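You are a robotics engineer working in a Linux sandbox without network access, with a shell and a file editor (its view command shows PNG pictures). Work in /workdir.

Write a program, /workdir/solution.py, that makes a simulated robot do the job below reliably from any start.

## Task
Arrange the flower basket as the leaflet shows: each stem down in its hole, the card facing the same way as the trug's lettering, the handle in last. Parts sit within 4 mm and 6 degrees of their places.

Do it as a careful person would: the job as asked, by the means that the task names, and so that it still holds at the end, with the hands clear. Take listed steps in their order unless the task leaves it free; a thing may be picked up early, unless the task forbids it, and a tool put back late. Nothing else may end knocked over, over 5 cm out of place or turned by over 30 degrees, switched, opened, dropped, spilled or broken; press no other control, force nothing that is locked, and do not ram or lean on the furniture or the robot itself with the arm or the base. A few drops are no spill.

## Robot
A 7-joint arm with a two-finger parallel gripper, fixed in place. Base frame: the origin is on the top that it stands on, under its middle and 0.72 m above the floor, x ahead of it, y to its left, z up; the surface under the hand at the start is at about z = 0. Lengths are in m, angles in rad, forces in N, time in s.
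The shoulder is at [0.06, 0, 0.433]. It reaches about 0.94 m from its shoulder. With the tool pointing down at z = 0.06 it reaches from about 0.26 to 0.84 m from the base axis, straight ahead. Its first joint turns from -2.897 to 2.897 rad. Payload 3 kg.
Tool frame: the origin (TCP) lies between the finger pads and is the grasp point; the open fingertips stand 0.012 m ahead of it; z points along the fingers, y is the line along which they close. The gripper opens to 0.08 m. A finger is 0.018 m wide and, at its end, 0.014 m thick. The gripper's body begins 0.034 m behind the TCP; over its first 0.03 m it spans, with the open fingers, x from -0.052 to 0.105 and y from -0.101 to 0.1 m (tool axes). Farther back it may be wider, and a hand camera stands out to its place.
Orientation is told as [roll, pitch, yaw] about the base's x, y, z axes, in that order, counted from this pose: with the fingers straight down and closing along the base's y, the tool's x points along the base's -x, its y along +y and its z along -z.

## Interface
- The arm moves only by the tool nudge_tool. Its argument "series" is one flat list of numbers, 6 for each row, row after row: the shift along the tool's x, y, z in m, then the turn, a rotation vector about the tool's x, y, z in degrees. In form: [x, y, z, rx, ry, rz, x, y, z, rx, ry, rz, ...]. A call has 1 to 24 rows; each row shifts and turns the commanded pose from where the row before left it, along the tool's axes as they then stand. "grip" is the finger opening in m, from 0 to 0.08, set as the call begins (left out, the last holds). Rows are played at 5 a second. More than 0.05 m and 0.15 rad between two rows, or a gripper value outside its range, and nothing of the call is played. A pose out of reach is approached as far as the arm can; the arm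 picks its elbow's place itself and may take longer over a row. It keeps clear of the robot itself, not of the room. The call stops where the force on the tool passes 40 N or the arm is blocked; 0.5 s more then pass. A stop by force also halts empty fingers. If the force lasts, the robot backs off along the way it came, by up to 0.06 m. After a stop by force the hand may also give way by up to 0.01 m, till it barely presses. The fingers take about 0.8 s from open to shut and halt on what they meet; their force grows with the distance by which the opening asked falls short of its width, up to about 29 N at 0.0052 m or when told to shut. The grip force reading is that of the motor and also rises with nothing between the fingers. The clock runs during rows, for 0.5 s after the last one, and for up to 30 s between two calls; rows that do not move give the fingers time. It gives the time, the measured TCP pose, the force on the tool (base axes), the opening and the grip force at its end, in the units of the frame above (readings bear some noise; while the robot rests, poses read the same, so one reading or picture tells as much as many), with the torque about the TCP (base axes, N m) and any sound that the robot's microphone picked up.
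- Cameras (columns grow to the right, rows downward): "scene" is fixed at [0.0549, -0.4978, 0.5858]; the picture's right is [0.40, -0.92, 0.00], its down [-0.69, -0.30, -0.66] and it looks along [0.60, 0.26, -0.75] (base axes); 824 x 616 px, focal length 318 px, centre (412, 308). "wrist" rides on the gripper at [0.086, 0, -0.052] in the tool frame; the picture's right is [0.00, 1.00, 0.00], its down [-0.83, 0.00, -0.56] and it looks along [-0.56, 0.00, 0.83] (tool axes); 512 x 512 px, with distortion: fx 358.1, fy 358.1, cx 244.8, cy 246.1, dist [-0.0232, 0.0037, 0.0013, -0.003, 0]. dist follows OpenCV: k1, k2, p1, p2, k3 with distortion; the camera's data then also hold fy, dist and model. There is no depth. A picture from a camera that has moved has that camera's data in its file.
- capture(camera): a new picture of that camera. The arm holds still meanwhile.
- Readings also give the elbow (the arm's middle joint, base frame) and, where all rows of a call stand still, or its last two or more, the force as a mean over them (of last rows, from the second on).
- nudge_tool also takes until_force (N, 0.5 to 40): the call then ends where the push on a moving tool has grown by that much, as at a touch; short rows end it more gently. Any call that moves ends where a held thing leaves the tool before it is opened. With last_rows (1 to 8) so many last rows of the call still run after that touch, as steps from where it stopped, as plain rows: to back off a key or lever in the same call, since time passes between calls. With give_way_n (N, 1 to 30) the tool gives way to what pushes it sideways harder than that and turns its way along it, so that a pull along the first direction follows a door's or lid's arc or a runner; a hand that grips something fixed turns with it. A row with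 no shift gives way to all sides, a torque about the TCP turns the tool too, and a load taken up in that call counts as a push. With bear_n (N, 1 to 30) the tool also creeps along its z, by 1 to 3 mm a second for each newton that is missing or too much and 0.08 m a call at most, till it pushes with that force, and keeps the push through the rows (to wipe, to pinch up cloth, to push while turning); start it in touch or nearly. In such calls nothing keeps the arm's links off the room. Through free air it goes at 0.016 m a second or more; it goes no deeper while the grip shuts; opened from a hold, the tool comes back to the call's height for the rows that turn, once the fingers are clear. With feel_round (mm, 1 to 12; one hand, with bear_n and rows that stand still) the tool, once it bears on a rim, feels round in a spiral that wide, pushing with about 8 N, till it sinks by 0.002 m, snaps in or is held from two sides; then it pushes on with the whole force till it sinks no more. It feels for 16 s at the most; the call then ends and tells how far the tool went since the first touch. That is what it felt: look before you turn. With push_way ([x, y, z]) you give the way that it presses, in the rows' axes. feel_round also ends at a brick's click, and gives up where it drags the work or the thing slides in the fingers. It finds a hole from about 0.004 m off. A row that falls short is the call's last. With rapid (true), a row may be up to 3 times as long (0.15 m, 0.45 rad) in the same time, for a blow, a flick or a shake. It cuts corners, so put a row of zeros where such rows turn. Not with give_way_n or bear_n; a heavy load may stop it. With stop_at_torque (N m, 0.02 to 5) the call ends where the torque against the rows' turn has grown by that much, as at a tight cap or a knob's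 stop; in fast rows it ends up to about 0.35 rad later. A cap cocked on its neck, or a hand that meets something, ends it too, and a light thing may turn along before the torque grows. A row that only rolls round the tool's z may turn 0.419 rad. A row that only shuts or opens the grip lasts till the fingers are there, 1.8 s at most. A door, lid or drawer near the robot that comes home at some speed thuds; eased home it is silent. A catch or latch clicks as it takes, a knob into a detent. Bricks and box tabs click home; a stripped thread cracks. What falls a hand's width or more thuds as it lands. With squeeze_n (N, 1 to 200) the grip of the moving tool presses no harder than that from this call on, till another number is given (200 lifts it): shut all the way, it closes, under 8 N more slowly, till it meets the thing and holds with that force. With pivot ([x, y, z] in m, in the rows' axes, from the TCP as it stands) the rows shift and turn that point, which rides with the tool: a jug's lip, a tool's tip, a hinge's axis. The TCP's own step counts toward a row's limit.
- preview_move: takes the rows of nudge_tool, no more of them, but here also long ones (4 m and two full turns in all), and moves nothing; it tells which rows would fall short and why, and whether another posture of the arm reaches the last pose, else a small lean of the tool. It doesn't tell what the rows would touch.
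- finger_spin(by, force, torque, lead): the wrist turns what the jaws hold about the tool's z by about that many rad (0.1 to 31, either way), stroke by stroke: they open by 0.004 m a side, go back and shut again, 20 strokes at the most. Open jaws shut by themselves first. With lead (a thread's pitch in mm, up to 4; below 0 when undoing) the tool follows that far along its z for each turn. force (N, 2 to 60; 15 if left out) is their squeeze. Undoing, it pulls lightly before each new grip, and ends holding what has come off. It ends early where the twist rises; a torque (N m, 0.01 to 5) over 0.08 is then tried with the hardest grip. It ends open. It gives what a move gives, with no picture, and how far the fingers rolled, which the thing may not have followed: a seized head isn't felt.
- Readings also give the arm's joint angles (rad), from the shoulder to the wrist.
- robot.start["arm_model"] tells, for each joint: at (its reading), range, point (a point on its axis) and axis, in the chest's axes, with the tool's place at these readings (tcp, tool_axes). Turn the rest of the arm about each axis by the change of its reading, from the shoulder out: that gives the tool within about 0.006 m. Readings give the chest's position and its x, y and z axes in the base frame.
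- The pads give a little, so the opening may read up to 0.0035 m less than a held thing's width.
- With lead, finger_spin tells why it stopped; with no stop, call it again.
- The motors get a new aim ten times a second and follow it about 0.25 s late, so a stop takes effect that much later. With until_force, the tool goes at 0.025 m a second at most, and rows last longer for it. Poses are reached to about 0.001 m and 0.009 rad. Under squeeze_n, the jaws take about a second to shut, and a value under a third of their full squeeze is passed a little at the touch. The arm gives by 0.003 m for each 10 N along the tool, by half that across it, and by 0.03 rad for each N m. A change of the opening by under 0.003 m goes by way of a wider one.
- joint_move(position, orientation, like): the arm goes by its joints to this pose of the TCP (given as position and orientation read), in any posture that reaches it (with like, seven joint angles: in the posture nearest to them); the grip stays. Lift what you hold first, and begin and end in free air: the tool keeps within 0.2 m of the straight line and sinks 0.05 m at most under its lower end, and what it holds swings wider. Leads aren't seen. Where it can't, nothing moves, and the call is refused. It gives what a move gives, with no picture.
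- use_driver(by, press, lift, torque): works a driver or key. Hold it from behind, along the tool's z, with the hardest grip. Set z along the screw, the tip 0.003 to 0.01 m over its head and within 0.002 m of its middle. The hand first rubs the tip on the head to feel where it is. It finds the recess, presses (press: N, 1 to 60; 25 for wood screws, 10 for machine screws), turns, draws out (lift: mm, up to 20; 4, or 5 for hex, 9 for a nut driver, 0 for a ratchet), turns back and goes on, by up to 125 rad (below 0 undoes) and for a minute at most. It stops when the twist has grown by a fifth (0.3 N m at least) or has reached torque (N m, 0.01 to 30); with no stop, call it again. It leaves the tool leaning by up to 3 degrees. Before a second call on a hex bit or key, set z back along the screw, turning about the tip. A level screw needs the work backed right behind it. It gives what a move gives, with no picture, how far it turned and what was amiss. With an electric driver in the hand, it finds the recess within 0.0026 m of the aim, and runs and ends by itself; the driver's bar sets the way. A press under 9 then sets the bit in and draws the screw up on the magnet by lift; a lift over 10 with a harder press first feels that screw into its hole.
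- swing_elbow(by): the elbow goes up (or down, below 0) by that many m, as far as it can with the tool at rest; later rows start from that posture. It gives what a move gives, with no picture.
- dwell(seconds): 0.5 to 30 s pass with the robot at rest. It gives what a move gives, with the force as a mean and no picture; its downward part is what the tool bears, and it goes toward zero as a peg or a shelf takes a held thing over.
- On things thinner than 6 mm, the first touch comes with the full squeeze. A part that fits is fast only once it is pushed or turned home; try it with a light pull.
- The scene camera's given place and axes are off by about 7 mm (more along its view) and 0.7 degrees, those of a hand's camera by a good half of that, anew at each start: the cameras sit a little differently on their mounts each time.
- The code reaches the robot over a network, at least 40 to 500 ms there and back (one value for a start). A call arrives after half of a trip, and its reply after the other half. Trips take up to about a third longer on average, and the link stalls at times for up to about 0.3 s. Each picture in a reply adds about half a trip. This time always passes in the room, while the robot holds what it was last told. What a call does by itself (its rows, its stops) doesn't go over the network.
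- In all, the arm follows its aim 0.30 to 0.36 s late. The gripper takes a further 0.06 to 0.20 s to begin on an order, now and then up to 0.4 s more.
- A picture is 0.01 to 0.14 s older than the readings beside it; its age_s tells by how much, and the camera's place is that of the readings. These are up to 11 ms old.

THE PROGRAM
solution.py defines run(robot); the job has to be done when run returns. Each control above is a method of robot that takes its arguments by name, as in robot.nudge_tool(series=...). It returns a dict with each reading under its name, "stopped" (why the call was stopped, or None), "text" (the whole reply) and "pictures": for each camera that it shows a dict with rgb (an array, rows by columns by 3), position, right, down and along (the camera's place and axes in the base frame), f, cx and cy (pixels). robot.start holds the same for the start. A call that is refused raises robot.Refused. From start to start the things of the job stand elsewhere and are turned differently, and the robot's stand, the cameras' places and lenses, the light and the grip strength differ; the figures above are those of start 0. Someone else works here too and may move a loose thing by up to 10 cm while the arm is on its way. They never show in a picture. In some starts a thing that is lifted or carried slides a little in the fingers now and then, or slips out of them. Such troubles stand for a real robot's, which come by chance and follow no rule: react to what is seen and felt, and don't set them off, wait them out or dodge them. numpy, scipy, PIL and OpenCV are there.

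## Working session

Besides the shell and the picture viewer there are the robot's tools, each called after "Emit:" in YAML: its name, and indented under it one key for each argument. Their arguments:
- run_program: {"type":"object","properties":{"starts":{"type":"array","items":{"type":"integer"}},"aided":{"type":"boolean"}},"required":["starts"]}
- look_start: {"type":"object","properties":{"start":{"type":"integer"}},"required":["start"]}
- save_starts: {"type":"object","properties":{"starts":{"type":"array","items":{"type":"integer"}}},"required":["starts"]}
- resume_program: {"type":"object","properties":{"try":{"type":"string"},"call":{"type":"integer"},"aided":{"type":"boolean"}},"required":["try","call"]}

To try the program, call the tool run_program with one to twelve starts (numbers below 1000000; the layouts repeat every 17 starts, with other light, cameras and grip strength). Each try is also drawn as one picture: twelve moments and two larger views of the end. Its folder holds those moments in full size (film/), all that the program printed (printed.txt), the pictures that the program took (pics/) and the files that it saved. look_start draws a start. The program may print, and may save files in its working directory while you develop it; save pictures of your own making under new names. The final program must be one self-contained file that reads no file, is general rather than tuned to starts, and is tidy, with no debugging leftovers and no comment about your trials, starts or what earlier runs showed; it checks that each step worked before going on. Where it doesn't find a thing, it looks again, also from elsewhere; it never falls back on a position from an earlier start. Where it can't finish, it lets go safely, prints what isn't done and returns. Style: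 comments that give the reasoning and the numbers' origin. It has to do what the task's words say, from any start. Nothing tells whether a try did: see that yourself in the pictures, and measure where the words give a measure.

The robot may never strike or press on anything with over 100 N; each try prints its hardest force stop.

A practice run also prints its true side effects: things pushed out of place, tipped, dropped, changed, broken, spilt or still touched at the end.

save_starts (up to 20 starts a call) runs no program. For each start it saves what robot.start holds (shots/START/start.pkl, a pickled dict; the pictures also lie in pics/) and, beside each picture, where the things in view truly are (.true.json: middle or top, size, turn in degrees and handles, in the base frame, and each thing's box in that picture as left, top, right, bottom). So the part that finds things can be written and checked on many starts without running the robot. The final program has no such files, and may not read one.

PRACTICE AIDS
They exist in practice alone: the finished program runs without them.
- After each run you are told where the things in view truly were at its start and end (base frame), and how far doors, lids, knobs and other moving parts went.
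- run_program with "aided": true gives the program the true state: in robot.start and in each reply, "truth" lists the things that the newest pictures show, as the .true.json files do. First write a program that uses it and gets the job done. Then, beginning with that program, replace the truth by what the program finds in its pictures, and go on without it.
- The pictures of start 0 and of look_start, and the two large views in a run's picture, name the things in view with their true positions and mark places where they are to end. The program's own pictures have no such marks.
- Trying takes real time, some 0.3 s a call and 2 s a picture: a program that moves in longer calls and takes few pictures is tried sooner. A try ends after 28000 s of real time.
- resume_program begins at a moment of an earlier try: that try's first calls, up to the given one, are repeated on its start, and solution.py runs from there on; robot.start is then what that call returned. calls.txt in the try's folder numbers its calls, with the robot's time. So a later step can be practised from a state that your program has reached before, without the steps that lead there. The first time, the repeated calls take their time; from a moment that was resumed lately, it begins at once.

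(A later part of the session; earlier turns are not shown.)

```bash
cd /workdir; cat parts/65_things.py parts/85_plan.py dev/t_plan.py
```

```text
# ---------------------------------------------------------------------------------------------
# The things of the job. Their measures were taken from calibrated pictures of the hand's camera.
# ---------------------------------------------------------------------------------------------

# A convex piece of one colour; its outline is checked every spacing m and counts by trust.
Part = namedtuple("Part", "colour points spacing trust", defaults=(0.004, 1.0))


@dataclass(eq=False)
class Kind:
    name: str
    parts: list        # what a fit sees
    shape: Shape       # what the hand keeps off
    marks: list        # for a search: each a colour, points that have it, and points that do not
    anchor: tuple      # where a search begins: colours, point, and radius (None: stands flat)
    turns: np.ndarray  # the orientations that a search tries
    end_on: tuple = (1, 0, 0)  # how badly it shows from along each of its axes
    writing: tuple = None      # half length, -y and z of its line of writing


@dataclass(eq=False)
class Thing:
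    kind: Kind
    frame: np.ndarray

    def shape(self, frame=None):
        frame = self.frame if frame is None else frame
        boxes, balls = self.kind.shape
        return Shape([(frame @ own, half) for own, half in boxes], carry_balls(frame, balls))

    @property
    def anchor(self):
        return carry(self.frame, self.kind.anchor[1])

    @property
    def points(self):
        return carry(self.frame, np.concatenate([part.points for part in self.kind.parts]))

    @property
    def middle(self):
        return (self.points.min(0) + self.points.max(0)) / 2


def lattice(xs, ys, zs):
    return np.array(list(itertools.product(*map(np.atleast_1d, (xs, ys, zs)))), float)


def corners(low, high, bevel=0.0):
    middle, half = np.add(low, high) / 2, np.subtract(high, low) / 2
    insets = bevel * (1 - np.eye(3)) if bevel else np.zeros((1, 3))
    return (middle + lattice(*[(-1, 1)] * 3) * (half - insets[:, None])).reshape(-1, 3)


def lathe(*profile, count=20):
    """Rings round the z axis, each given as (z, radius) in mm."""
    ring = heading(np.arange(count) * 2 * np.pi / count)
    return np.concatenate([z * UP + radius * ring for z, radius in profile]) / 1000


def tube(start, end, radius):
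    first, second = across(unit(np.subtract(end, start)))
    ring = lathe((0, 1000 * radius), count=12)[:, :2] @ np.array([first, second])
    return np.concatenate([start + ring, end + ring])


def stem(length):
    """A flower's stem or the card's pick: 3.9 mm thick, with a round tip."""
    return lathe((0.4, 1), (2, 1.95), (length, 1.95), count=12)


def rim(half_x, half_y, z):
    """Points round a rectangle."""
    return np.concatenate([lattice(half_x * np.linspace(-0.85, 0.85, 5), (-half_y, half_y), z),
                           lattice((-half_x, half_x), half_y * np.linspace(-0.7, 0.7, 3), z)])


def solid(*spans):
    return [box(np.eye(4), low, high) for low, high in spans]


def yaws(step, whole=360):
    return spin(np.radians(np.arange(0, whole, step))[:, None] * UP)


ON_ITS_BACK = spin((-np.pi / 2, 0, 0))
STEM = 0.002

# The trug: origin under its middle, x along it, the lettering on its -y side.
TRUG_SPAN = (-0.1255, -0.0375, 0), (0.1255, 0.0375, 0.05)
TRUG = Kind("trug", [Part("blue", corners(*TRUG_SPAN))], Shape(solid(TRUG_SPAN)),
            [("blue", rim(0.118, 0.031, 0.048), rim(0.15, 0.062, 0.04))],
            (("blue", "green"), (0, 0, 0.045), None), yaws(6, 180), writing=(0.05, 0.0375, 0.026))
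TRUG_FLOOR = 0.012

# The brick: origin under its middle, x along it; five holes in each of two rows.
BRICK_SPAN = (-0.1, -0.027, 0), (0.1, 0.027, 0.058)
BRICK = Kind("brick", [Part("green", corners(*BRICK_SPAN, 0.0012))], Shape(solid(BRICK_SPAN)),
             [("green", rim(0.092, 0.02, 0.05), rim(0.125, 0.052, 0.045))],
             (("green",), (0, 0, 0.05), None), yaws(6, 180))
BRICK_TOP, HOLE_PITCH, HOLE_ROW, HOLE_DEPTH = 0.058, 0.04, 0.016, 0.028

# The two boards: origin under the middle; the flowers' one has three rails, the other three blocks.
BOARD_TOP = 0.008
BOARD_SPAN = (-0.145, -0.1, 0), (0.145, 0.1, BOARD_TOP)
RAILS = [((-half, y - 0.012, 0), (half, y + 0.012, 0.034))
         for half, y in ((0.117, -0.06), (0.117, 0.01), (0.062, 0.075))]
BLOCKS = [((x - 0.013, y - 0.013, 0), (x + 0.013, y + 0.013, 0.036))
          for x, y in ((-0.113, 0.07), (0.113, 0.07), (0, 0.023))]
RACK, BOARD = (Kind(name, [Part("wood", corners(*BOARD_SPAN), 0.008)], Shape(solid(BOARD_SPAN, *on_it)),
                    [("wood", rim(0.135, 0.09, 0.008), rim(0.165, 0.12, 0.008))],
                    (("wood", "green"), (0, 0, 0.008), None), yaws(6, 180))
               for name, on_it in (("flower board", RAILS), ("handle board", BLOCKS)))

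# The leaflet: origin under the middle of its front foot, y toward the wall. It leans back.
LEAFLET_LEAN, LEAFLET_HALF, LEAFLET_HEIGHT, LEAFLET_DEPTH = 0.468, 0.21, 0.297, 0.193
SHEET = pose(rotation=spin((-LEAFLET_LEAN, 0, 0)))
LEAFLET = Kind(
    "leaflet", [Part("pale", carry(SHEET, lattice((-LEAFLET_HALF, LEAFLET_HALF), 0, (0, LEAFLET_HEIGHT))), 0.008)],
    Shape([box(SHEET, (-LEAFLET_HALF, -0.003, 0), (LEAFLET_HALF, 0.1, LEAFLET_HEIGHT + 0.003))]),
    [("pale", carry(SHEET, lattice(np.linspace(-0.2, 0.2, 12), 0, 0.012)), lattice(np.linspace(-0.2, 0.2, 12), -0.015, 0)),
     *[("pale", *(carry(SHEET, lattice(side * x, 0, (0.015, 0.035, 0.055, 0.075))) for x in (0.198, 0.235)))
       for side in (-1, 1)]],
    (("pale",), (0, 0.006, 0.012), None), yaws(5))

# The handle: origin between the tips of its legs, x along its bar, z up.
LEG_X, BAR_Z, CANE, WRAP, WRAP_HALF, BEND = 0.113, 0.195, 0.005, 0.007, 0.036, 0.06
_ANGLES = np.linspace(0, np.pi / 2, 5)
_HALF_ARCH = np.array([(LEG_X, 0, 0.028), (LEG_X, 0, 0.08), *np.column_stack(
    [LEG_X - BEND + BEND * np.cos(_ANGLES), 0 * _ANGLES, BAR_Z - BEND + BEND * np.sin(_ANGLES)]),
    (WRAP_HALF, 0, BAR_Z)])
CANES = [(a * (side, 1, 1), b * (side, 1, 1)) for side in (-1, 1) for a, b in zip(_HALF_ARCH, _HALF_ARCH[1:])]
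TIPS = [(np.array((x, 0, 0)), np.array((x, 0, 0.028))) for x in (-LEG_X, LEG_X)]
_WRAP = (-WRAP_HALF, 0, BAR_Z), (WRAP_HALF, 0, BAR_Z)
HANDLE = Kind(
    "handle", [Part("purple", tube(*_WRAP, WRAP), 0.002)] + [Part("wood", tube(a, b, CANE)) for a, b in CANES],
    Shape(balls=np.concatenate([rod(*_WRAP, WRAP)] + [rod(a, b, CANE + 0.001) for a, b in CANES + TIPS])),
    [("purple", lattice(np.linspace(-0.03, 0.03, 7), 0, BAR_Z),
      np.concatenate([lattice((-0.048, 0.048), 0, BAR_Z), lattice(0, (-0.02, 0.02), BAR_Z)])),
     ("wood", np.array([(a + b) / 2 for a, b in CANES]), lattice((-0.14, 0.14), 0, (0.1, 0.17)))],
    (("purple",), (0, 0, BAR_Z), 0.018), np.concatenate([yaws(3, 180), yaws(3) @ ON_ITS_BACK]),
    end_on=(1.5, 0, 1.5))

# The card: origin at the tip of its pick, z up, the print on its -y side.
CARD_SPAN = (-0.02, -0.0026, 0.0455), (0.02, 0, 0.074)
CARD = Kind(
    "card", [Part("card", corners(*CARD_SPAN), 0.002), Part("wood", stem(45.5), 0.003)],
    Shape(solid(CARD_SPAN), rod((0, 0, STEM), (0, 0, 0.045), STEM)),
    [("card", lattice((-0.016, -0.009, 0.009, 0.016), -0.0013, (0.048, 0.06, 0.07)),
      np.concatenate([lattice((-0.028, 0.028), 0, (0.05, 0.068)), lattice((-0.012, 0.012), 0, (0.034, 0.084))])),
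     ("wood", lattice(0, 0, (0.01, 0.02, 0.03, 0.038)), np.zeros((0, 3)))],
    (("card",), (0, 0, 0.06), 0.017), np.concatenate([yaws(6, 180), yaws(6) @ ON_ITS_BACK]),
    end_on=(1.5, 0, 2), writing=(0.016, 0.0026, 0.053))

# Flowers: origin at the stem's tip, z toward the head. A search tries 1500 even directions.
_RISE = np.linspace(-0.9999, 0.9999, 1500)
_AXES = heading(np.arange(1500) * 2.39996) * np.sqrt(1 - _RISE[:, None] ** 2) + _RISE[:, None] * UP
ANY_AXIS = spin(unit(np.cross(UP, _AXES)) * np.arccos(_RISE)[:, None])


def flower(name, colours, calyx, head):
    """A flower from the (z, radius) profiles of its calyx and its head, in mm."""
    neck, (widest, radius) = calyx[0][0], max(head, key=lambda ring: ring[1])
    middle = (head[0][0] + head[-1][0]) / 2
    parts = [Part("green", stem(neck), 0.002),
             Part(colours[0], lathe(*head), 0.002, 0.15), Part("green", lathe(*calyx), 0.002, 0.15)]
    along = np.linspace(3, calyx[-1][0], 12)
    inner = [(z, 0.7 * r) for z, r in head[1:] if r > 0.6 * radius]
    marks = [(colours[0], lathe(*inner, count=6), lathe((widest, 1.4 * radius + 6), count=8)),
             ("green", lattice(0, 0, along / 1000), lathe((along[3], 12), (along[6], 12), count=5))]
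    balls = [rod((0, 0, STEM), (0, 0, neck / 1000), STEM)]
    for z, r in calyx + head:
        ring = lathe((z, max(r - 3, 0)), count=int(max(1, 1.3 * (r - 3))))
        balls.append(np.column_stack([ring, np.full(len(ring), 0.003)]))
    return Kind(name, parts, Shape(balls=np.concatenate(balls)), marks,
                (colours, (0, 0, middle / 1000), max(radius, 14) / 1000), ANY_AXIS, end_on=(0, 0, 2))


_ROSE = [(46.5, 4), (51, 7)], [(52.5, 8), (56, 12), (60, 14.5), (66, 14), (69.5, 10.3), (71, 4)]
RED_ROSE, PINK_ROSE = flower("red rose", ("red",), *_ROSE), flower("pink rose", ("pink",), *_ROSE)
DAISY = flower("daisy", ("pale", "yellow"), [(86.5, 4.5), (93, 7)], [(94, 5), (97, 13), (102, 19.5), (105, 18)])
SUNFLOWER = flower("sunflower", ("yellow",), [(120.5, 4.5), (127, 7)], [(128, 7), (131, 17), (136, 26.3), (138.5, 25)])
LAVENDER = flower("lavender", ("purple",), [(87, 2.1), (89, 2.1)],
                  [(89, 3), (93, 7.4), (103, 7.1), (112, 6.7), (121, 6.1), (130, 5.3), (138, 4.6), (142.5, 2.5)])


# ---------------------------------------------------------------------------------------------
# Choosing how to hold a thing, so that it can be both picked up and set in its place.
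# ---------------------------------------------------------------------------------------------

# The tool's pose in the thing's frame, the width between the shut fingers, the opening to come
# with, and a cost for how much less sure this hold is than the best.
Hold = namedtuple("Hold", "tool width opening cost")
Move = namedtuple("Move", "cost joints tool")
BACK_OFF, LIFT, RELEASE = 0.06, 0.05, 0.009


def backed(tools, by=BACK_OFF):
    return tools @ pose((0, 0, -by))


def tool_at(point, lean, roll=0, turn=0, depth=0.0):
    """The tool over a point that lies depth ahead of the TCP. It closes along y, turned about z,
    rolled about x and then leaning about its own y (degrees); a positive lean lowers the camera."""
    turn, roll, lean = np.radians((turn, roll, lean))
    return backed(pose(point, spin(turn * UP) @ spin((roll, 0, 0)) @ spin((0, -lean, 0)) @ TOOL_DOWN), depth)


def flower_holds(heads, width, stems):
    """Holds on the head and on the stem, at these heights. A flower that lies needs a lean of 30
    degrees or more, for the hand to clear the table. With a positive lean the camera sees the
    stem's tip, with a negative one the head hides it."""
    holds = [Hold(tool_at((0, 0, z), lean, depth=depth), width, width + spare,
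                  0.8 * (lean < 10) + 0.004 * abs(lean) + 60 * depth + 40 * (0.018 - spare))
             for z in heads for lean in (0, 20, 35, 45, 55, 65, 75, 90, -20, -35, -45, -55, -65)
             for depth in (0, 0.004) for spare in (0.018, 0.009)]
    return holds + [Hold(tool_at((0, 0, z), lean, depth=depth), 2 * STEM, opening,
                         0.6 + 0.8 * (lean < 0) + 0.004 * abs(lean) + 30 * depth + 40 * (0.02 - opening))
                    for z in stems for lean in (60, 70, 80, 90, 105, -60, -75, -90)
                    for depth in (0.002, 0.007) for opening in (0.02, 0.012)]


def self_clear(kind, holds):
    """The holds in which only the pads touch the thing."""
    itself = Obstacles([kind.shape])
    return sorted((hold for hold in holds
                   if itself.hand_gap(backed(hold.tool, 0)[None], hand_boxes(hold.opening)) > 0
                   and itself.hand_gap(hold.tool[None], hand_boxes(hold.width + 0.008)) > -0.002),
                  key=lambda hold: hold.cost)


_ROSE_HOLDS = flower_holds((0.062,), 0.029, (0.036,))
HOLDS = {kind: self_clear(kind, holds) for kind, holds in {
    RED_ROSE: _ROSE_HOLDS, PINK_ROSE: _ROSE_HOLDS,
    DAISY: flower_holds((0.101,), 0.039, (0.055, 0.065, 0.075)),
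    SUNFLOWER: flower_holds((0.135,), 0.053, (0.08, 0.095)),
    LAVENDER: flower_holds((0.105, 0.125), 0.009, (0.07,)),
    BRICK: [Hold(tool_at((x, 0, 0.054), lean), 0.054, opening, 12 * abs(x) + 0.01 * abs(lean) + 30 * (OPEN - opening))
            for x in (0, -0.025, 0.025, -0.045, 0.045) for lean in (0, -12, 12, -24, 24)
            for opening in (OPEN, 0.066)],
    # The card is held by its edges, which leaves the hand's wide body along the card.
    CARD: [Hold(tool_at((0, -0.0013, 0.065), lean, turn=turn, depth=depth), 0.04, 0.058,
                0.8 * (lean < 10) + 0.004 * abs(lean) + 60 * depth)
           for turn in (90, -90) for lean in (0, 15, 25, 35, 45, 55, -15, -25, -35, -45) for depth in (0, 0.008)],
    # Rolled about the bar, the camera sees past the bar to the far leg.
    HANDLE: [Hold(tool_at((0, 0, BAR_Z), lean, roll, depth=depth), 2 * WRAP, 0.04,
                  0.5 * (roll == 0) + 0.008 * abs(roll) + 0.01 * abs(lean) + 60 * depth)
             for roll in (0, -20, 20, -35, 35, -50, 50, -65, 65) for lean in (0, -15, 15) for depth in (0, 0.004)],
}.items()}


def twins(kind, frame):
    """The frames that stand for the same pose of a thing. A flower's begin with y level."""
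    if kind in FLOWERS:
        level, third = across(frame[:3, 2])
        return pose(frame[:3, 3], np.column_stack([-third, level, frame[:3, 2]]) @ yaws(15))
    return frame @ pose(rotation=yaws(360 if kind is CARD else 180))


def tightness(gaps):
    """A cost for the narrowest gap along a way: none from 6 mm on, infinite below 0."""
    return np.where(gaps > 0, 100 * np.maximum(0.006 - gaps, 0), np.inf)


def picking(thing, hold, obstacles):
    """The tool's poses for a hold on a thing where it is, each with a cost."""
    tools = twins(thing.kind, thing.frame) @ hold.tool
    costs = 2 * np.abs(tools[:, 2, 1]) * (abs(thing.frame[2, 2]) < 0.7)  # both fingers equally low
    hand, gaps = hand_boxes(hold.opening), np.full(len(tools), Obstacles.FAR)
    for way in [tools, *(backed(tools, by) for by in (0.012, 0.03, BACK_OFF)),
                *(shifted(tools, up * UP) for up in (0.025, LIFT))]:
        gaps[gaps > 0] = np.minimum(gaps[gaps > 0], obstacles.hand_gap(way[gaps > 0], hand))
    return tools, costs + tightness(gaps)


def placing(kind, goals, grasp, width, obstacles):
    """The tool's poses that bring a thing held at grasp to one of the goals, each with a cost."""
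    tools = goals @ grasp
    hand, gaps = hand_boxes(min(width + RELEASE, OPEN)), np.full(len(tools), Obstacles.FAR)
    for way in [tools, *(backed(tools, by) for by in (0.015, 0.04)),
                *(shifted(tools, up * UP) for up in (0.02, 0.05, HOVER))]:
        gaps[gaps > 0] = np.minimum(gaps[gaps > 0], obstacles.hand_gap(way[gaps > 0], hand))
    return tools, tightness(gaps)


HOVER = 0.1


def pick_stops(tool):
    return [backed(tool), tool, shifted(tool, LIFT * UP)]


def place_stops(tool):
    return [shifted(tool, HOVER * UP), tool, backed(tool, 0.04)]


def best_move(arm, tools, costs, stops, obstacles):
    """The cheapest of some poses whose stops the arm can go through, with its posture at the
    first stop; None if there is none."""
    order = np.argsort(costs)[:min(np.isfinite(costs).sum(), 24)]
    if not len(order):
        return None
    joints, strain = arm.reachable(tools[order], obstacles, effort=0.02)
    total = costs[order] + strain
    for best in np.argsort(total)[:min(4, np.isfinite(total).sum())]:
        tool = tools[order[best]]
        first = arm.chain.track(joints[best], straight(tool, stops(tool)[0], 0.02, 0.1))
        if first is not None and arm.follows(first[-1], stops(tool), obstacles):
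            return Move(total[best], first[-1], tool)
    return None


def best_hold(arm, thing, goals, obstacles, surroundings):
    """The hold that serves best for both ends, as (cost, hold, the move that picks it up); None
    if there is none. Obstacles are what counts for the pick, surroundings for the place."""
    rough = []
    for hold in HOLDS[thing.kind]:
        pick = picking(thing, hold, obstacles)
        if np.isfinite(pick[1].min()):
            place = placing(thing.kind, goals, hold.tool, hold.width, surroundings)
            rough.append((hold.cost + pick[1].min() + place[1].min(), hold, pick, place))
    best = None
    for least, hold, pick, place in sorted(rough, key=lambda each: each[0]):
        if not np.isfinite(least) or best and least > best[0] - 0.3:
            break
        first = best_move(arm, *pick, pick_stops, obstacles)
        second = first and best_move(arm, *place, place_stops, surroundings)
        if second and (not best or hold.cost + first.cost + second.cost < best[0]):
            best = hold.cost + first.cost + second.cost, hold, first, second
    return best
exec(open('/workdir/dev/lib.py').read())
ORDER=[(BRICK,0,0),(CARD,0,-1),(PINK_ROSE,-1,-1),(PINK_ROSE,1,-1),(RED_ROSE,-2,-1),(RED_ROSE,2,-1),(DAISY,-1,1),(DAISY,1,1),(SUNFLOWER,0,1),(LAVENDER,-2,1),(LAVENDER,2,1),(HANDLE,0,0)]
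for run in sys.argv[1:]:
    w=rworld(run); w.things=[Thing(KINDS[n],f) for n,f in pickle.load(open('/workdir/tmp/%s.things'%run,'rb'))]
    if not w.all_of(CARD): w.things.append(Thing(CARD,w.one(BOARD).frame@pose(HOMES[CARD])))
    T=w.one(TRUG).frame; done=[]; out='%2s'%run[9:]; t0=time.time()
    for kind,i,j in ORDER:
        G=T@pose((0,0,TRUG_FLOOR) if kind is BRICK else (0,0,0.022) if kind is HANDLE else (i*HOLE_PITCH,j*HOLE_ROW,0.042))
        goals=twins(kind,shifted(G,0.014*UP*(kind in FLOWERS)))
        res=[]
        for th in w.all_of(kind):
            if th in done: continue
            O=w.obstacles(th); b=best_hold(w.arm,th,goals,O,O); res.append((b[0] if b else 99,b,th))
        c,b,th=min(res,key=lambda r:r[0]); 
        if b:
            H=b[1].tool; lean=np.degrees(np.arccos(-H[2,2]))*(1 if H[2,0]<1e-6 else -1)
            out+=' %s%.1f/%d%s'%(kind.name[0],c,lean,'s' if b[1].width<0.005 else '')
        else: out+=' %s:NONE'%kind.name
        th.frame=G; done.append(th)
    print(out,'%.0fs'%(time.time()-t0),flush=True)
```

```bash
cd /workdir; cat parts/40_picture.py parts/70_fit.py parts/72_search.py
```

```text
# ---------------------------------------------------------------------------------------------
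# Pictures: where their pixels look, and what colour they are.
# ---------------------------------------------------------------------------------------------

# Hue, how far it may be off, and the least and most saturation of each material, read from
# pictures with the colour cast taken out. The table and the walls stay under 0.1 of saturation.
COLOURS = {"blue": (205, 18, 0.16, 2), "green": (120, 66, 0.05, 2), "wood": (28, 13, 0.25, 0.78),
           "yellow": (44, 12, 0.62, 2), "purple": (272, 24, 0.20, 2), "pink": (334, 14, 0.20, 0.58),
           "red": (353, 11, 0.55, 2)}


def ramp(values, level, width):
    """Goes from 0 to 1 as values pass level, over width."""
    return np.clip((values - level) / width + 0.5, 0, 1)


class Camera:
    """What is learnt about one camera in this run: its colour cast and its mounting error."""

    def __init__(self):
        self.error, self.balance = np.eye(4), None

    def learn_colours(self, rgb):
        """Takes the darker greys of a picture for the table."""
        pixels = rgb[::4, ::4].reshape(-1, 3) + 1.0
        top = pixels.max(1)
        grey = pixels[(pixels.min(1) > 0.72 * top) & (top > 30)]
        grey = grey[grey[:, 1] < 1.5 * np.percentile(grey[:, 1], 15)]
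        self.balance = np.median(grey[:, 1:2] / grey, 0)


class Picture:
    """A picture with its lens's distortion taken out."""

    def __init__(self, data, camera):
        self.camera, self.focal, self.masks = camera, data["f"], {}
        self.lens = np.array([[data["f"], 0, data["cx"]], [0, data.get("fy", data["f"]), data["cy"]], [0, 0, 1]])
        axes = np.column_stack([data["right"], data["down"], data["along"]])
        self.given = pose(data["position"], Rotation.from_matrix(axes).as_matrix())
        rgb = np.ascontiguousarray(data["rgb"], np.uint8)
        source = cv2.initUndistortRectifyMap(self.lens, np.array(data.get("dist", np.zeros(5)), float),
                                             None, self.lens, rgb.shape[1::-1], cv2.CV_32FC1)
        self.rgb = cv2.remap(rgb, *source, cv2.INTER_CUBIC, borderMode=cv2.BORDER_REPLICATE)
        self.clear = np.full(rgb.shape[:2], 255, np.uint8)  # 0 where the fingers are
        if camera.balance is None:
            camera.learn_colours(self.rgb)

    @property
    def frame(self):
        return self.given @ self.camera.error

    @property
    def eye(self):
        return self.frame[:3, 3]

    def pixels(self, points):
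        """Where points fall in the picture; outside it if they are behind the camera."""
        frame = self.frame
        scaled = self.lens @ frame[:3, :3].T @ (np.reshape(points, (-1, 3)) - frame[:3, 3]).T
        pixels = np.where(scaled[2] > 0.005, scaled[:2] / np.maximum(scaled[2], 0.005), -1000)
        return np.clip(pixels, -3000, 3000).T.reshape(np.shape(points)[:-1] + (2,))

    def rays(self, pixels):
        scaled = np.column_stack([pixels, np.ones(len(pixels))])
        return unit(scaled @ np.linalg.inv(self.lens).T) @ self.frame[:3, :3].T

    def scale(self, points):
        """Pixels to a metre at these points."""
        return self.focal / np.maximum((points - self.eye) @ self.frame[:3, 2], 0.01)

    def blank(self, points):
        """Leaves out the part of the picture that a convex body covers, with 4 pixels to spare."""
        hull = cv2.convexHull(self.pixels(points).round().astype(np.int32))
        cv2.fillConvexPoly(self.clear, hull, 0)
        cv2.polylines(self.clear, [hull], True, 0, 8)

    def shows(self, pixels):
        return self.sample(self.clear, pixels) > 0.99

    @staticmethod
    def sample(image, pixels):
        """An image's values between its pixels, with 255 as 1; 0 outside it."""
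        count = pixels.size // 2
        rows = np.zeros((count // 4096 + 1, min(count + 1, 4096), 2), np.float32)  # remap's size limit
        rows.reshape(-1, 2)[:count] = pixels.reshape(-1, 2)
        values = cv2.remap(image, rows, None, cv2.INTER_LINEAR).reshape(-1, *image.shape[2:])
        return values[:count].reshape(pixels.shape[:-1] + image.shape[2:]) / np.float32(255)

    def balanced(self):
        """The picture without its colour cast, smoothed just enough to quiet the grain."""
        return cv2.GaussianBlur(self.rgb * self.camera.balance.astype(np.float32), (0, 0), 0.7) + 3

    def mask(self, colour):
        """How well each pixel fits a colour, from 0 to 255."""
        if not self.masks:
            rgb = self.balanced()
            hue, saturation, value = cv2.split(cv2.cvtColor(rgb, cv2.COLOR_RGB2HSV))
            fits = {name: ramp(-np.abs((hue - middle + 180) % 360 - 180), -off, 6)
                    * ramp(saturation, least, 0.1) * ramp(-saturation, -most, 0.1)
                    for name, (middle, off, least, most) in COLOURS.items()}
            # A thin stem blurs into its ground. Grey, wood and the trug's blue all have their
            # green halfway between their red and blue, so any more than that is the stem's.
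            fits["green"] *= ramp(1 - (rgb[..., 0] + rgb[..., 2]) / (2 * rgb[..., 1]), 0.11, 0.1)
            # The light varies more than twofold over the table, so paper and petals are told by
            # being greyish and brighter than what is round them, or by lying on wood. In the shade
            # the card takes on the board's colour, up to a saturation of 0.31; wood's is over 0.4.
            around = cv2.blur(cv2.erode(cv2.blur(value, (7, 7)), np.ones((15, 15))), (51, 51))
            bright = ramp(value / around + 0.5 * cv2.blur(fits["wood"], (41, 41)), 1.5, 0.3)
            for name, most in (("pale", 0.3), ("card", 0.355)):
                fits[name] = bright * ramp(-saturation, -most, 0.07) * (1 - fits["blue"]) * (1 - fits["green"])
            self.masks = {name: (255 * fit).astype(np.uint8) for name, fit in fits.items()}
        return self.masks[colour]


# ---------------------------------------------------------------------------------------------
# Fitting a thing's outline to pictures.
# ---------------------------------------------------------------------------------------------


def outline(parts, frame, picture):
    """Points along the outline of a thing as a picture sees it, each with a second point a
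    little farther along, and with the index of its part."""
    hulls, found = [], []
    for index, part in enumerate(parts):
        points = carry(frame, part.points)
        local = (points - picture.eye) @ picture.frame[:3, :3]
        if local[:, 2].min() < 0.008:
            continue
        plane = local[:, :2] / local[:, 2:]
        order = cv2.convexHull(plane.astype(np.float32), returnPoints=False)[:, 0]
        ring = np.append(order, order[0])
        sides = np.diff(plane[ring], axis=0)
        outward = unit(sides[:, ::-1] * (1, -1))
        hulls.append((outward, (outward * plane[order]).sum(1)))
        steps = np.diff(points[ring], axis=0)
        run = np.concatenate([[0], np.cumsum(norm(steps))])
        at = np.arange(part.spacing / 2, run[-1], part.spacing)
        side = np.searchsorted(run, at) - 1
        along = unit(steps)[side]
        found.append((points[order][side] + along * (at - run[side])[:, None], along, index))
    result = [(np.zeros((0, 3)), np.zeros((0, 3)), np.zeros(0, int))]
    for own, (points, along, index) in enumerate(found):
        local = (points - picture.eye) @ picture.frame[:3, :3]
        free = np.ones(len(points), bool)
        for outward, limits in hulls[:own] + hulls[own + 1:]:
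            free &= (local[:, :2] / local[:, 2:] @ outward.T - limits).max(1) > 0.5 / picture.focal
        result.append((points[free], points[free] + 0.001 * along[free], np.full(free.sum(), index)))
    return [np.concatenate(column) for column in zip(*result)]


def edges(parts, frame, picture, reach, screens):
    """Looks across a thing's outline, by reach m or 2 pixels at least, for where its colour ends.
    Gives the outline's points, how fast each one's pixel goes outward as the point moves
    (pixels a metre), how far out the edge lies (pixels), and how sure that is (0: no edge, below
    0: behind one of the screens)."""
    points, ahead, which = outline(parts, frame, picture)
    pixels = picture.pixels(points)
    seen = picture.shows(pixels)
    points, pixels, which = points[seen], pixels[seen], which[seen]
    if not len(points):
        return points, points, np.zeros(0), np.zeros(0)
    along = unit(picture.pixels(ahead[seen]) - pixels)
    outward = along[:, ::-1] * (1, -1)
    slopes = (picture.pixels(points[:, None] + 1e-4 * np.eye(3)) - pixels[:, None]) @ outward[..., None]
    span = np.clip(reach * picture.scale(points), 2, 30)[:, None]
    steps = np.arange(-np.ceil(span.max()) - 4, np.ceil(span.max()) + 4.1, 0.5)
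    lines = pixels[:, None] + steps[:, None] * outward[:, None]
    fit = np.zeros(lines.shape[:2])
    for index in np.unique(which):
        fit[which == index] = picture.sample(picture.mask(parts[index].colour), lines[which == index])
    drop = ndimage.correlate1d(fit, np.array([1, 1, 1, 1, 1, 0, -1, -1, -1, -1, -1]) / 5)
    drop *= (np.abs(steps) <= span) & ndimage.minimum_filter1d(picture.shows(lines), 9)
    best = (drop * (1 - 0.4 * (steps / span) ** 2)).argmax(1)
    # The colour's end is only good to a pixel; the steepest change near it is good to a fifth.
    strip = sum(picture.sample(picture.rgb, lines + shift * along[:, None]) for shift in (-1, 0, 1))
    change = (ndimage.gaussian_filter1d(np.sqrt(strip), 1.2, axis=1, order=1) ** 2).sum(-1)
    offset = steps[best]
    for width in (1.5, 1.0, 1.0):
        near = change * np.exp(-0.5 * ((steps - offset[:, None]) / width) ** 2) + 1e-12
        offset = near @ steps / near.sum(1)
    sure = ramp(drop[np.arange(len(best)), best], 0.45, 0.4)
    sure[screens.hides(picture.eye[None], points)[0]] = -1
    return points, slopes[..., 0] / 1e-4, offset, sure * np.array([part.trust for part in parts])[which]


def nudged(frame, step):
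    return frame @ pose(step[:3], spin(step[3:]))


# A thing, its pictures, how far its pose may be off along and about the axes of a pivot that is
# given in its own frame, and the obstacles that may hide parts of it.
Fit = namedtuple("Fit", "thing pictures doubts pivot screens", defaults=(np.eye(4), Obstacles([])))
# The share of a thing's outline in view that was found, and the share of all that is in view.
Match = namedtuple("Match", "found in_view")
# How far from an outline its edges are looked for, round by round.
REACHES = (0.012, 0.008, 0.005, 0.003, 0.002, 0.001, 0.001)
# The doubts of a thing that stands flat at a known height, and of one that may lie any way.
FLAT, LOOSE = (0.02, 0.02, 1e-5, 1e-5, 1e-5, 0.2), (0.01, 0.01, 0.01, 0.15, 0.15, 0.15)


def fit_outlines(jobs, reaches, camera=None):
    """Moves things, and if a camera is given its mounting error too, till outlines and edges
    agree. Returns a Match for each."""
    # The data sheet's figures for a hand's camera: 4 mm and 0.4 degrees.
    doubts = [job.doubts for job in jobs] + [(0.004,) * 3 + (0.007,) * 3] * (camera is not None)
    firmness, moved = 1 / np.concatenate(doubts) ** 2, np.zeros(6 * len(doubts))
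    for reach in reaches:
        rows, offsets, sures, spans, owners = [np.zeros((0, len(moved)))], [], [], [], []
        for index, (thing, pictures, _, pivot, screens) in enumerate(jobs):
            for picture in pictures:
                points, slopes, offset, sure = edges(thing.kind.parts, thing.frame, picture, reach, screens)
                row = np.zeros((len(points), len(doubts), 6))
                riders = [(index, thing.frame @ pivot, 1)] + [(-1, picture.frame, -1)] * (camera is not None)
                for slot, frame, sign in riders:
                    turning = np.cross(points - frame[:3, 3], slopes)
                    row[:, slot] = sign * np.hstack([slopes @ frame[:3, :3], turning @ frame[:3, :3]])
                rows.append(row.reshape(len(points), len(moved)))
                offsets += list(offset)
                sures += list(sure)
                spans += list(np.maximum(reach * picture.scale(points), 2))
                owners += [index] * len(points)
        rows, offsets, sures, spans, owners = np.concatenate(rows), *map(np.array, (offsets, sures, spans, owners))
        step = np.zeros_like(moved)
        for share in (0.6, 0.45, 0.3, 0.3):  # edges far from the others' consensus count less and less
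            # Neighbouring edges err alike, so six of them count as one that is good to a pixel.
            weights = np.maximum(sures, 0) / 6 / (1 + ((offsets - rows @ step) / (share * spans)) ** 2) ** 2
            step = np.linalg.solve(rows.T * weights @ rows + np.diag(firmness),
                                   rows.T * weights @ offsets - firmness * moved)
        moved += step
        for job, own in zip(jobs, step.reshape(-1, 6)):
            job.thing.frame = nudged(job.thing.frame @ job.pivot, own) @ inverse(job.pivot)
        if camera is not None:
            camera.error = nudged(camera.error, step[-6:])
    agree = (sures > 0) & (np.abs(offsets - rows @ step) < 0.7 * spans)
    counts = [[each[owners == index].sum() for each in (agree, sures >= 0, sures < 2)] for index in range(len(jobs))]
    return [Match(found / max(shown, 12), shown / max(total, 1)) for found, shown, total in counts]


# ---------------------------------------------------------------------------------------------
# Searching pictures for a kind of thing.
# ---------------------------------------------------------------------------------------------


def evidence(pictures, colour, points):
    """How well points fit a colour, over the pictures that show them; near ones count more."""
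    total, count = np.zeros(points.shape[:-1]), np.zeros(points.shape[:-1])
    for picture in pictures:
        pixels = picture.pixels(points)
        weight = picture.sample(picture.clear, pixels) * np.minimum(picture.scale(points) / 700, 2)
        total += weight * picture.sample(picture.mask(colour), pixels)
        count += weight
    # What one picture alone shows is less sure than what several agree on.
    return (total + 0.05) / (count + 0.25)


def score(kind, frames, pictures):
    """Near 1 for a pose that fits the pictures well; near 0 if any of the marks does not."""
    total = 1.0
    for colour, inner, outer in kind.marks:
        fit = evidence(pictures, colour, carry(frames, np.concatenate([inner, outer])))
        spilt = fit[..., len(inner):].sum(-1) / max(len(outer), 1)
        total *= np.maximum(fit[..., :len(inner)].mean(-1) - spilt, 0) + 0.02
    return total ** (1 / len(kind.marks))


def showing(pictures, point, within=0.9):
    """The pictures that have a point in view, nearest first."""
    near = [each for each in pictures if each.shows(each.pixels(point)) and norm(each.eye - point) < within]
    return sorted(near, key=lambda each: norm(each.eye - point))


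def climb(kind, frame, pictures):
    """The best pose near a frame and its score, by random trials in ever smaller steps."""
    chance, anchor = np.random.default_rng(0), pose(kind.anchor[1])
    steps = (0.003,) * 3 + (0.06,) * 3 if kind.anchor[2] else (0.006, 0.006, 0, 0, 0, 0.04)
    for size in (1, 1, 0.7, 0.5, 0.35, 0.25):
        trials = chance.normal(size=(120, 6)) * steps * size
        trials[0] = 0
        frames = frame @ anchor @ pose(trials[:, :3], spin(trials[:, 3:])) @ inverse(anchor)
        scores = score(kind, frames, pictures)
        frame = frames[scores.argmax()]
    return scores.max(), frame


def blob_seeds(kind, pictures, possible):
    """Places where several pictures agree on a patch of the anchor's colour and size."""
    colours, anchor, radius = kind.anchor
    heights, found = np.arange(0.005, anchor[2] + 0.06, 0.005), [np.zeros((0, 3))]
    for picture, colour in itertools.product(pictures, colours):
        patches = cv2.morphologyEx(picture.mask(colour) & picture.clear, cv2.MORPH_CLOSE, disc(2))
        _, _, stats, middles = cv2.connectedComponentsWithStats((patches > 127).astype(np.uint8))
        for area, ray in zip(stats[1:, 4], picture.rays(middles[1:])):
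            if ray[2] < -0.3 and area > 12:
                places = picture.eye + ray * ((heights - picture.eye[2]) / ray[2])[:, None]
                size = area / (np.pi * (radius * picture.scale(places)) ** 2)
                found.append(places[(size > 0.04) & (size < 5)])
    places = np.concatenate(found)
    places = places[possible(places)]
    probes = places[:, None] + np.concatenate([0.3 * radius * cone(1.5, count=4), 2.2 * radius * cone(1.5, count=8)])
    fit = sum(evidence(pictures, colour, probes) for colour in colours)
    # Something of the same colour may lie close by on one side.
    return best_apart(places, fit[:, :4].mean(1) - np.sort(fit[:, 4:])[:, :6].mean(1), 0.2, 0.022, 14)


def best_apart(places, scores, level, apart, most):
    """The best-scoring places, no two of them nearer than apart."""
    chosen, scores = [], scores.copy()
    while len(chosen) < most and scores.max(initial=0) > level:
        chosen.append(places[scores.argmax()])
        scores[norm(places - chosen[-1]) < apart] = 0
    return chosen


def search(kind, pictures, possible):
    """Things of a kind that the pictures show, each with its score, best first."""
    colours, anchor, radius = kind.anchor
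    if radius:
        groups = [seed[None] for seed in blob_seeds(kind, pictures, possible)]
    else:
        # A big thing stands flat: try it on every second cell that has its colour.
        places = GROUND[::2, ::2].reshape(-1, 3) + anchor[2] * UP
        places = places[possible(places)]
        places = places[sum(evidence(pictures, colour, places) for colour in colours) > 0.5]
        if not len(places):
            return []
        rough = replace(kind, marks=[(colour, inner[::2], outer[::2]) for colour, inner, outer in kind.marks])
        scores = np.max([score(rough, pose(places - turn @ anchor, turn), pictures)
                         for turn in kind.turns[::2]], 0)
        groups = [places[norm(places - seed) < 0.03] for seed in best_apart(places, scores, 0.2, 0.06, 5)]
    found = []
    for places in groups:
        near = showing(pictures, places[0])[:6]
        frames = pose(places[:, None] - kind.turns @ anchor, kind.turns).reshape(-1, 4, 4)
        frames = frames[frames[:, 2, 3] > -0.006]
        if near and len(frames):
            fit, frame = climb(kind, frames[score(kind, frames, near).argmax()], near)
            found.append((fit, Thing(kind, frame)))
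    chosen = []
    for fit, thing in sorted(found, key=lambda each: -each[0]):
        if all(norm(thing.anchor - other.anchor) > 1.5 * (radius or 0.08) for _, other in chosen):
            chosen.append((fit, thing))
    return chosen


def tell_board(board, pictures):
    """Settles which board it is and which way round: rails and blocks are of a redder wood."""
    grid = lattice(np.linspace(-0.13, 0.13, 27), np.linspace(-0.09, 0.09, 37), 0.032)
    red, count = np.zeros(len(grid)), np.full(len(grid), 1e-6)
    for picture in showing(pictures, board.frame[:3, 3], 0.65):
        pixels = picture.pixels(carry(board.frame, grid))
        r, g, b = picture.sample(picture.balanced(), pixels).T
        weight = picture.shows(pixels) * picture.sample(picture.mask("wood"), pixels)
        red += weight * np.clip((r - g) / np.maximum(r - b, 1e-3), 0, 1)
        count += weight
    seen = count > 0.5
    red = red[seen] / count[seen] - np.mean(red[seen] / count[seen])
    fits = []
    for kind, turn in itertools.product((RACK, BOARD), (np.eye(4), HALF_TURN)):
        raised = Obstacles([Thing(kind, turn).shape()]).point_gap(grid[seen]) < 0
        fits.append((unit(red) @ unit(raised - raised.mean()), kind, board.frame @ turn))
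    fit, board.kind, board.frame = max(fits, key=lambda each: each[0])
    return fit


def tell_front(thing, pictures):
    """Turns a thing's frame so that its writing is on the -y side; tells whether the pictures
    settle that. From one 2 mm to the next along a line of writing the shade changes by 7 % or
    more, on a blank side by under 3 %."""
    (half, depth, height), votes = thing.kind.writing, []
    line = lattice(np.arange(-half, half, 0.002), -depth, height + np.linspace(-0.004, 0.004, 5))
    for sign, frame in ((1, thing.frame), (-1, thing.frame @ HALF_TURN)):
        points = carry(frame, line)
        for picture in pictures:
            pixels = picture.pixels(points)
            facing = -frame[:3, 1] @ unit(picture.eye - points[0]) * picture.scale(points[0])
            if facing > 550 and picture.shows(pixels).all():
                shade = np.log(picture.sample(picture.balanced(), pixels).sum(1)).reshape(-1, 5)
                change = np.median(np.abs(np.diff(shade, axis=0)).max(1))
                votes.append(sign * np.clip((change - 0.045) / 0.03, -0.5, 1))
    if sum(votes) < 0:
        thing.frame = thing.frame @ HALF_TURN
    return abs(sum(votes)) > 0.4
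```

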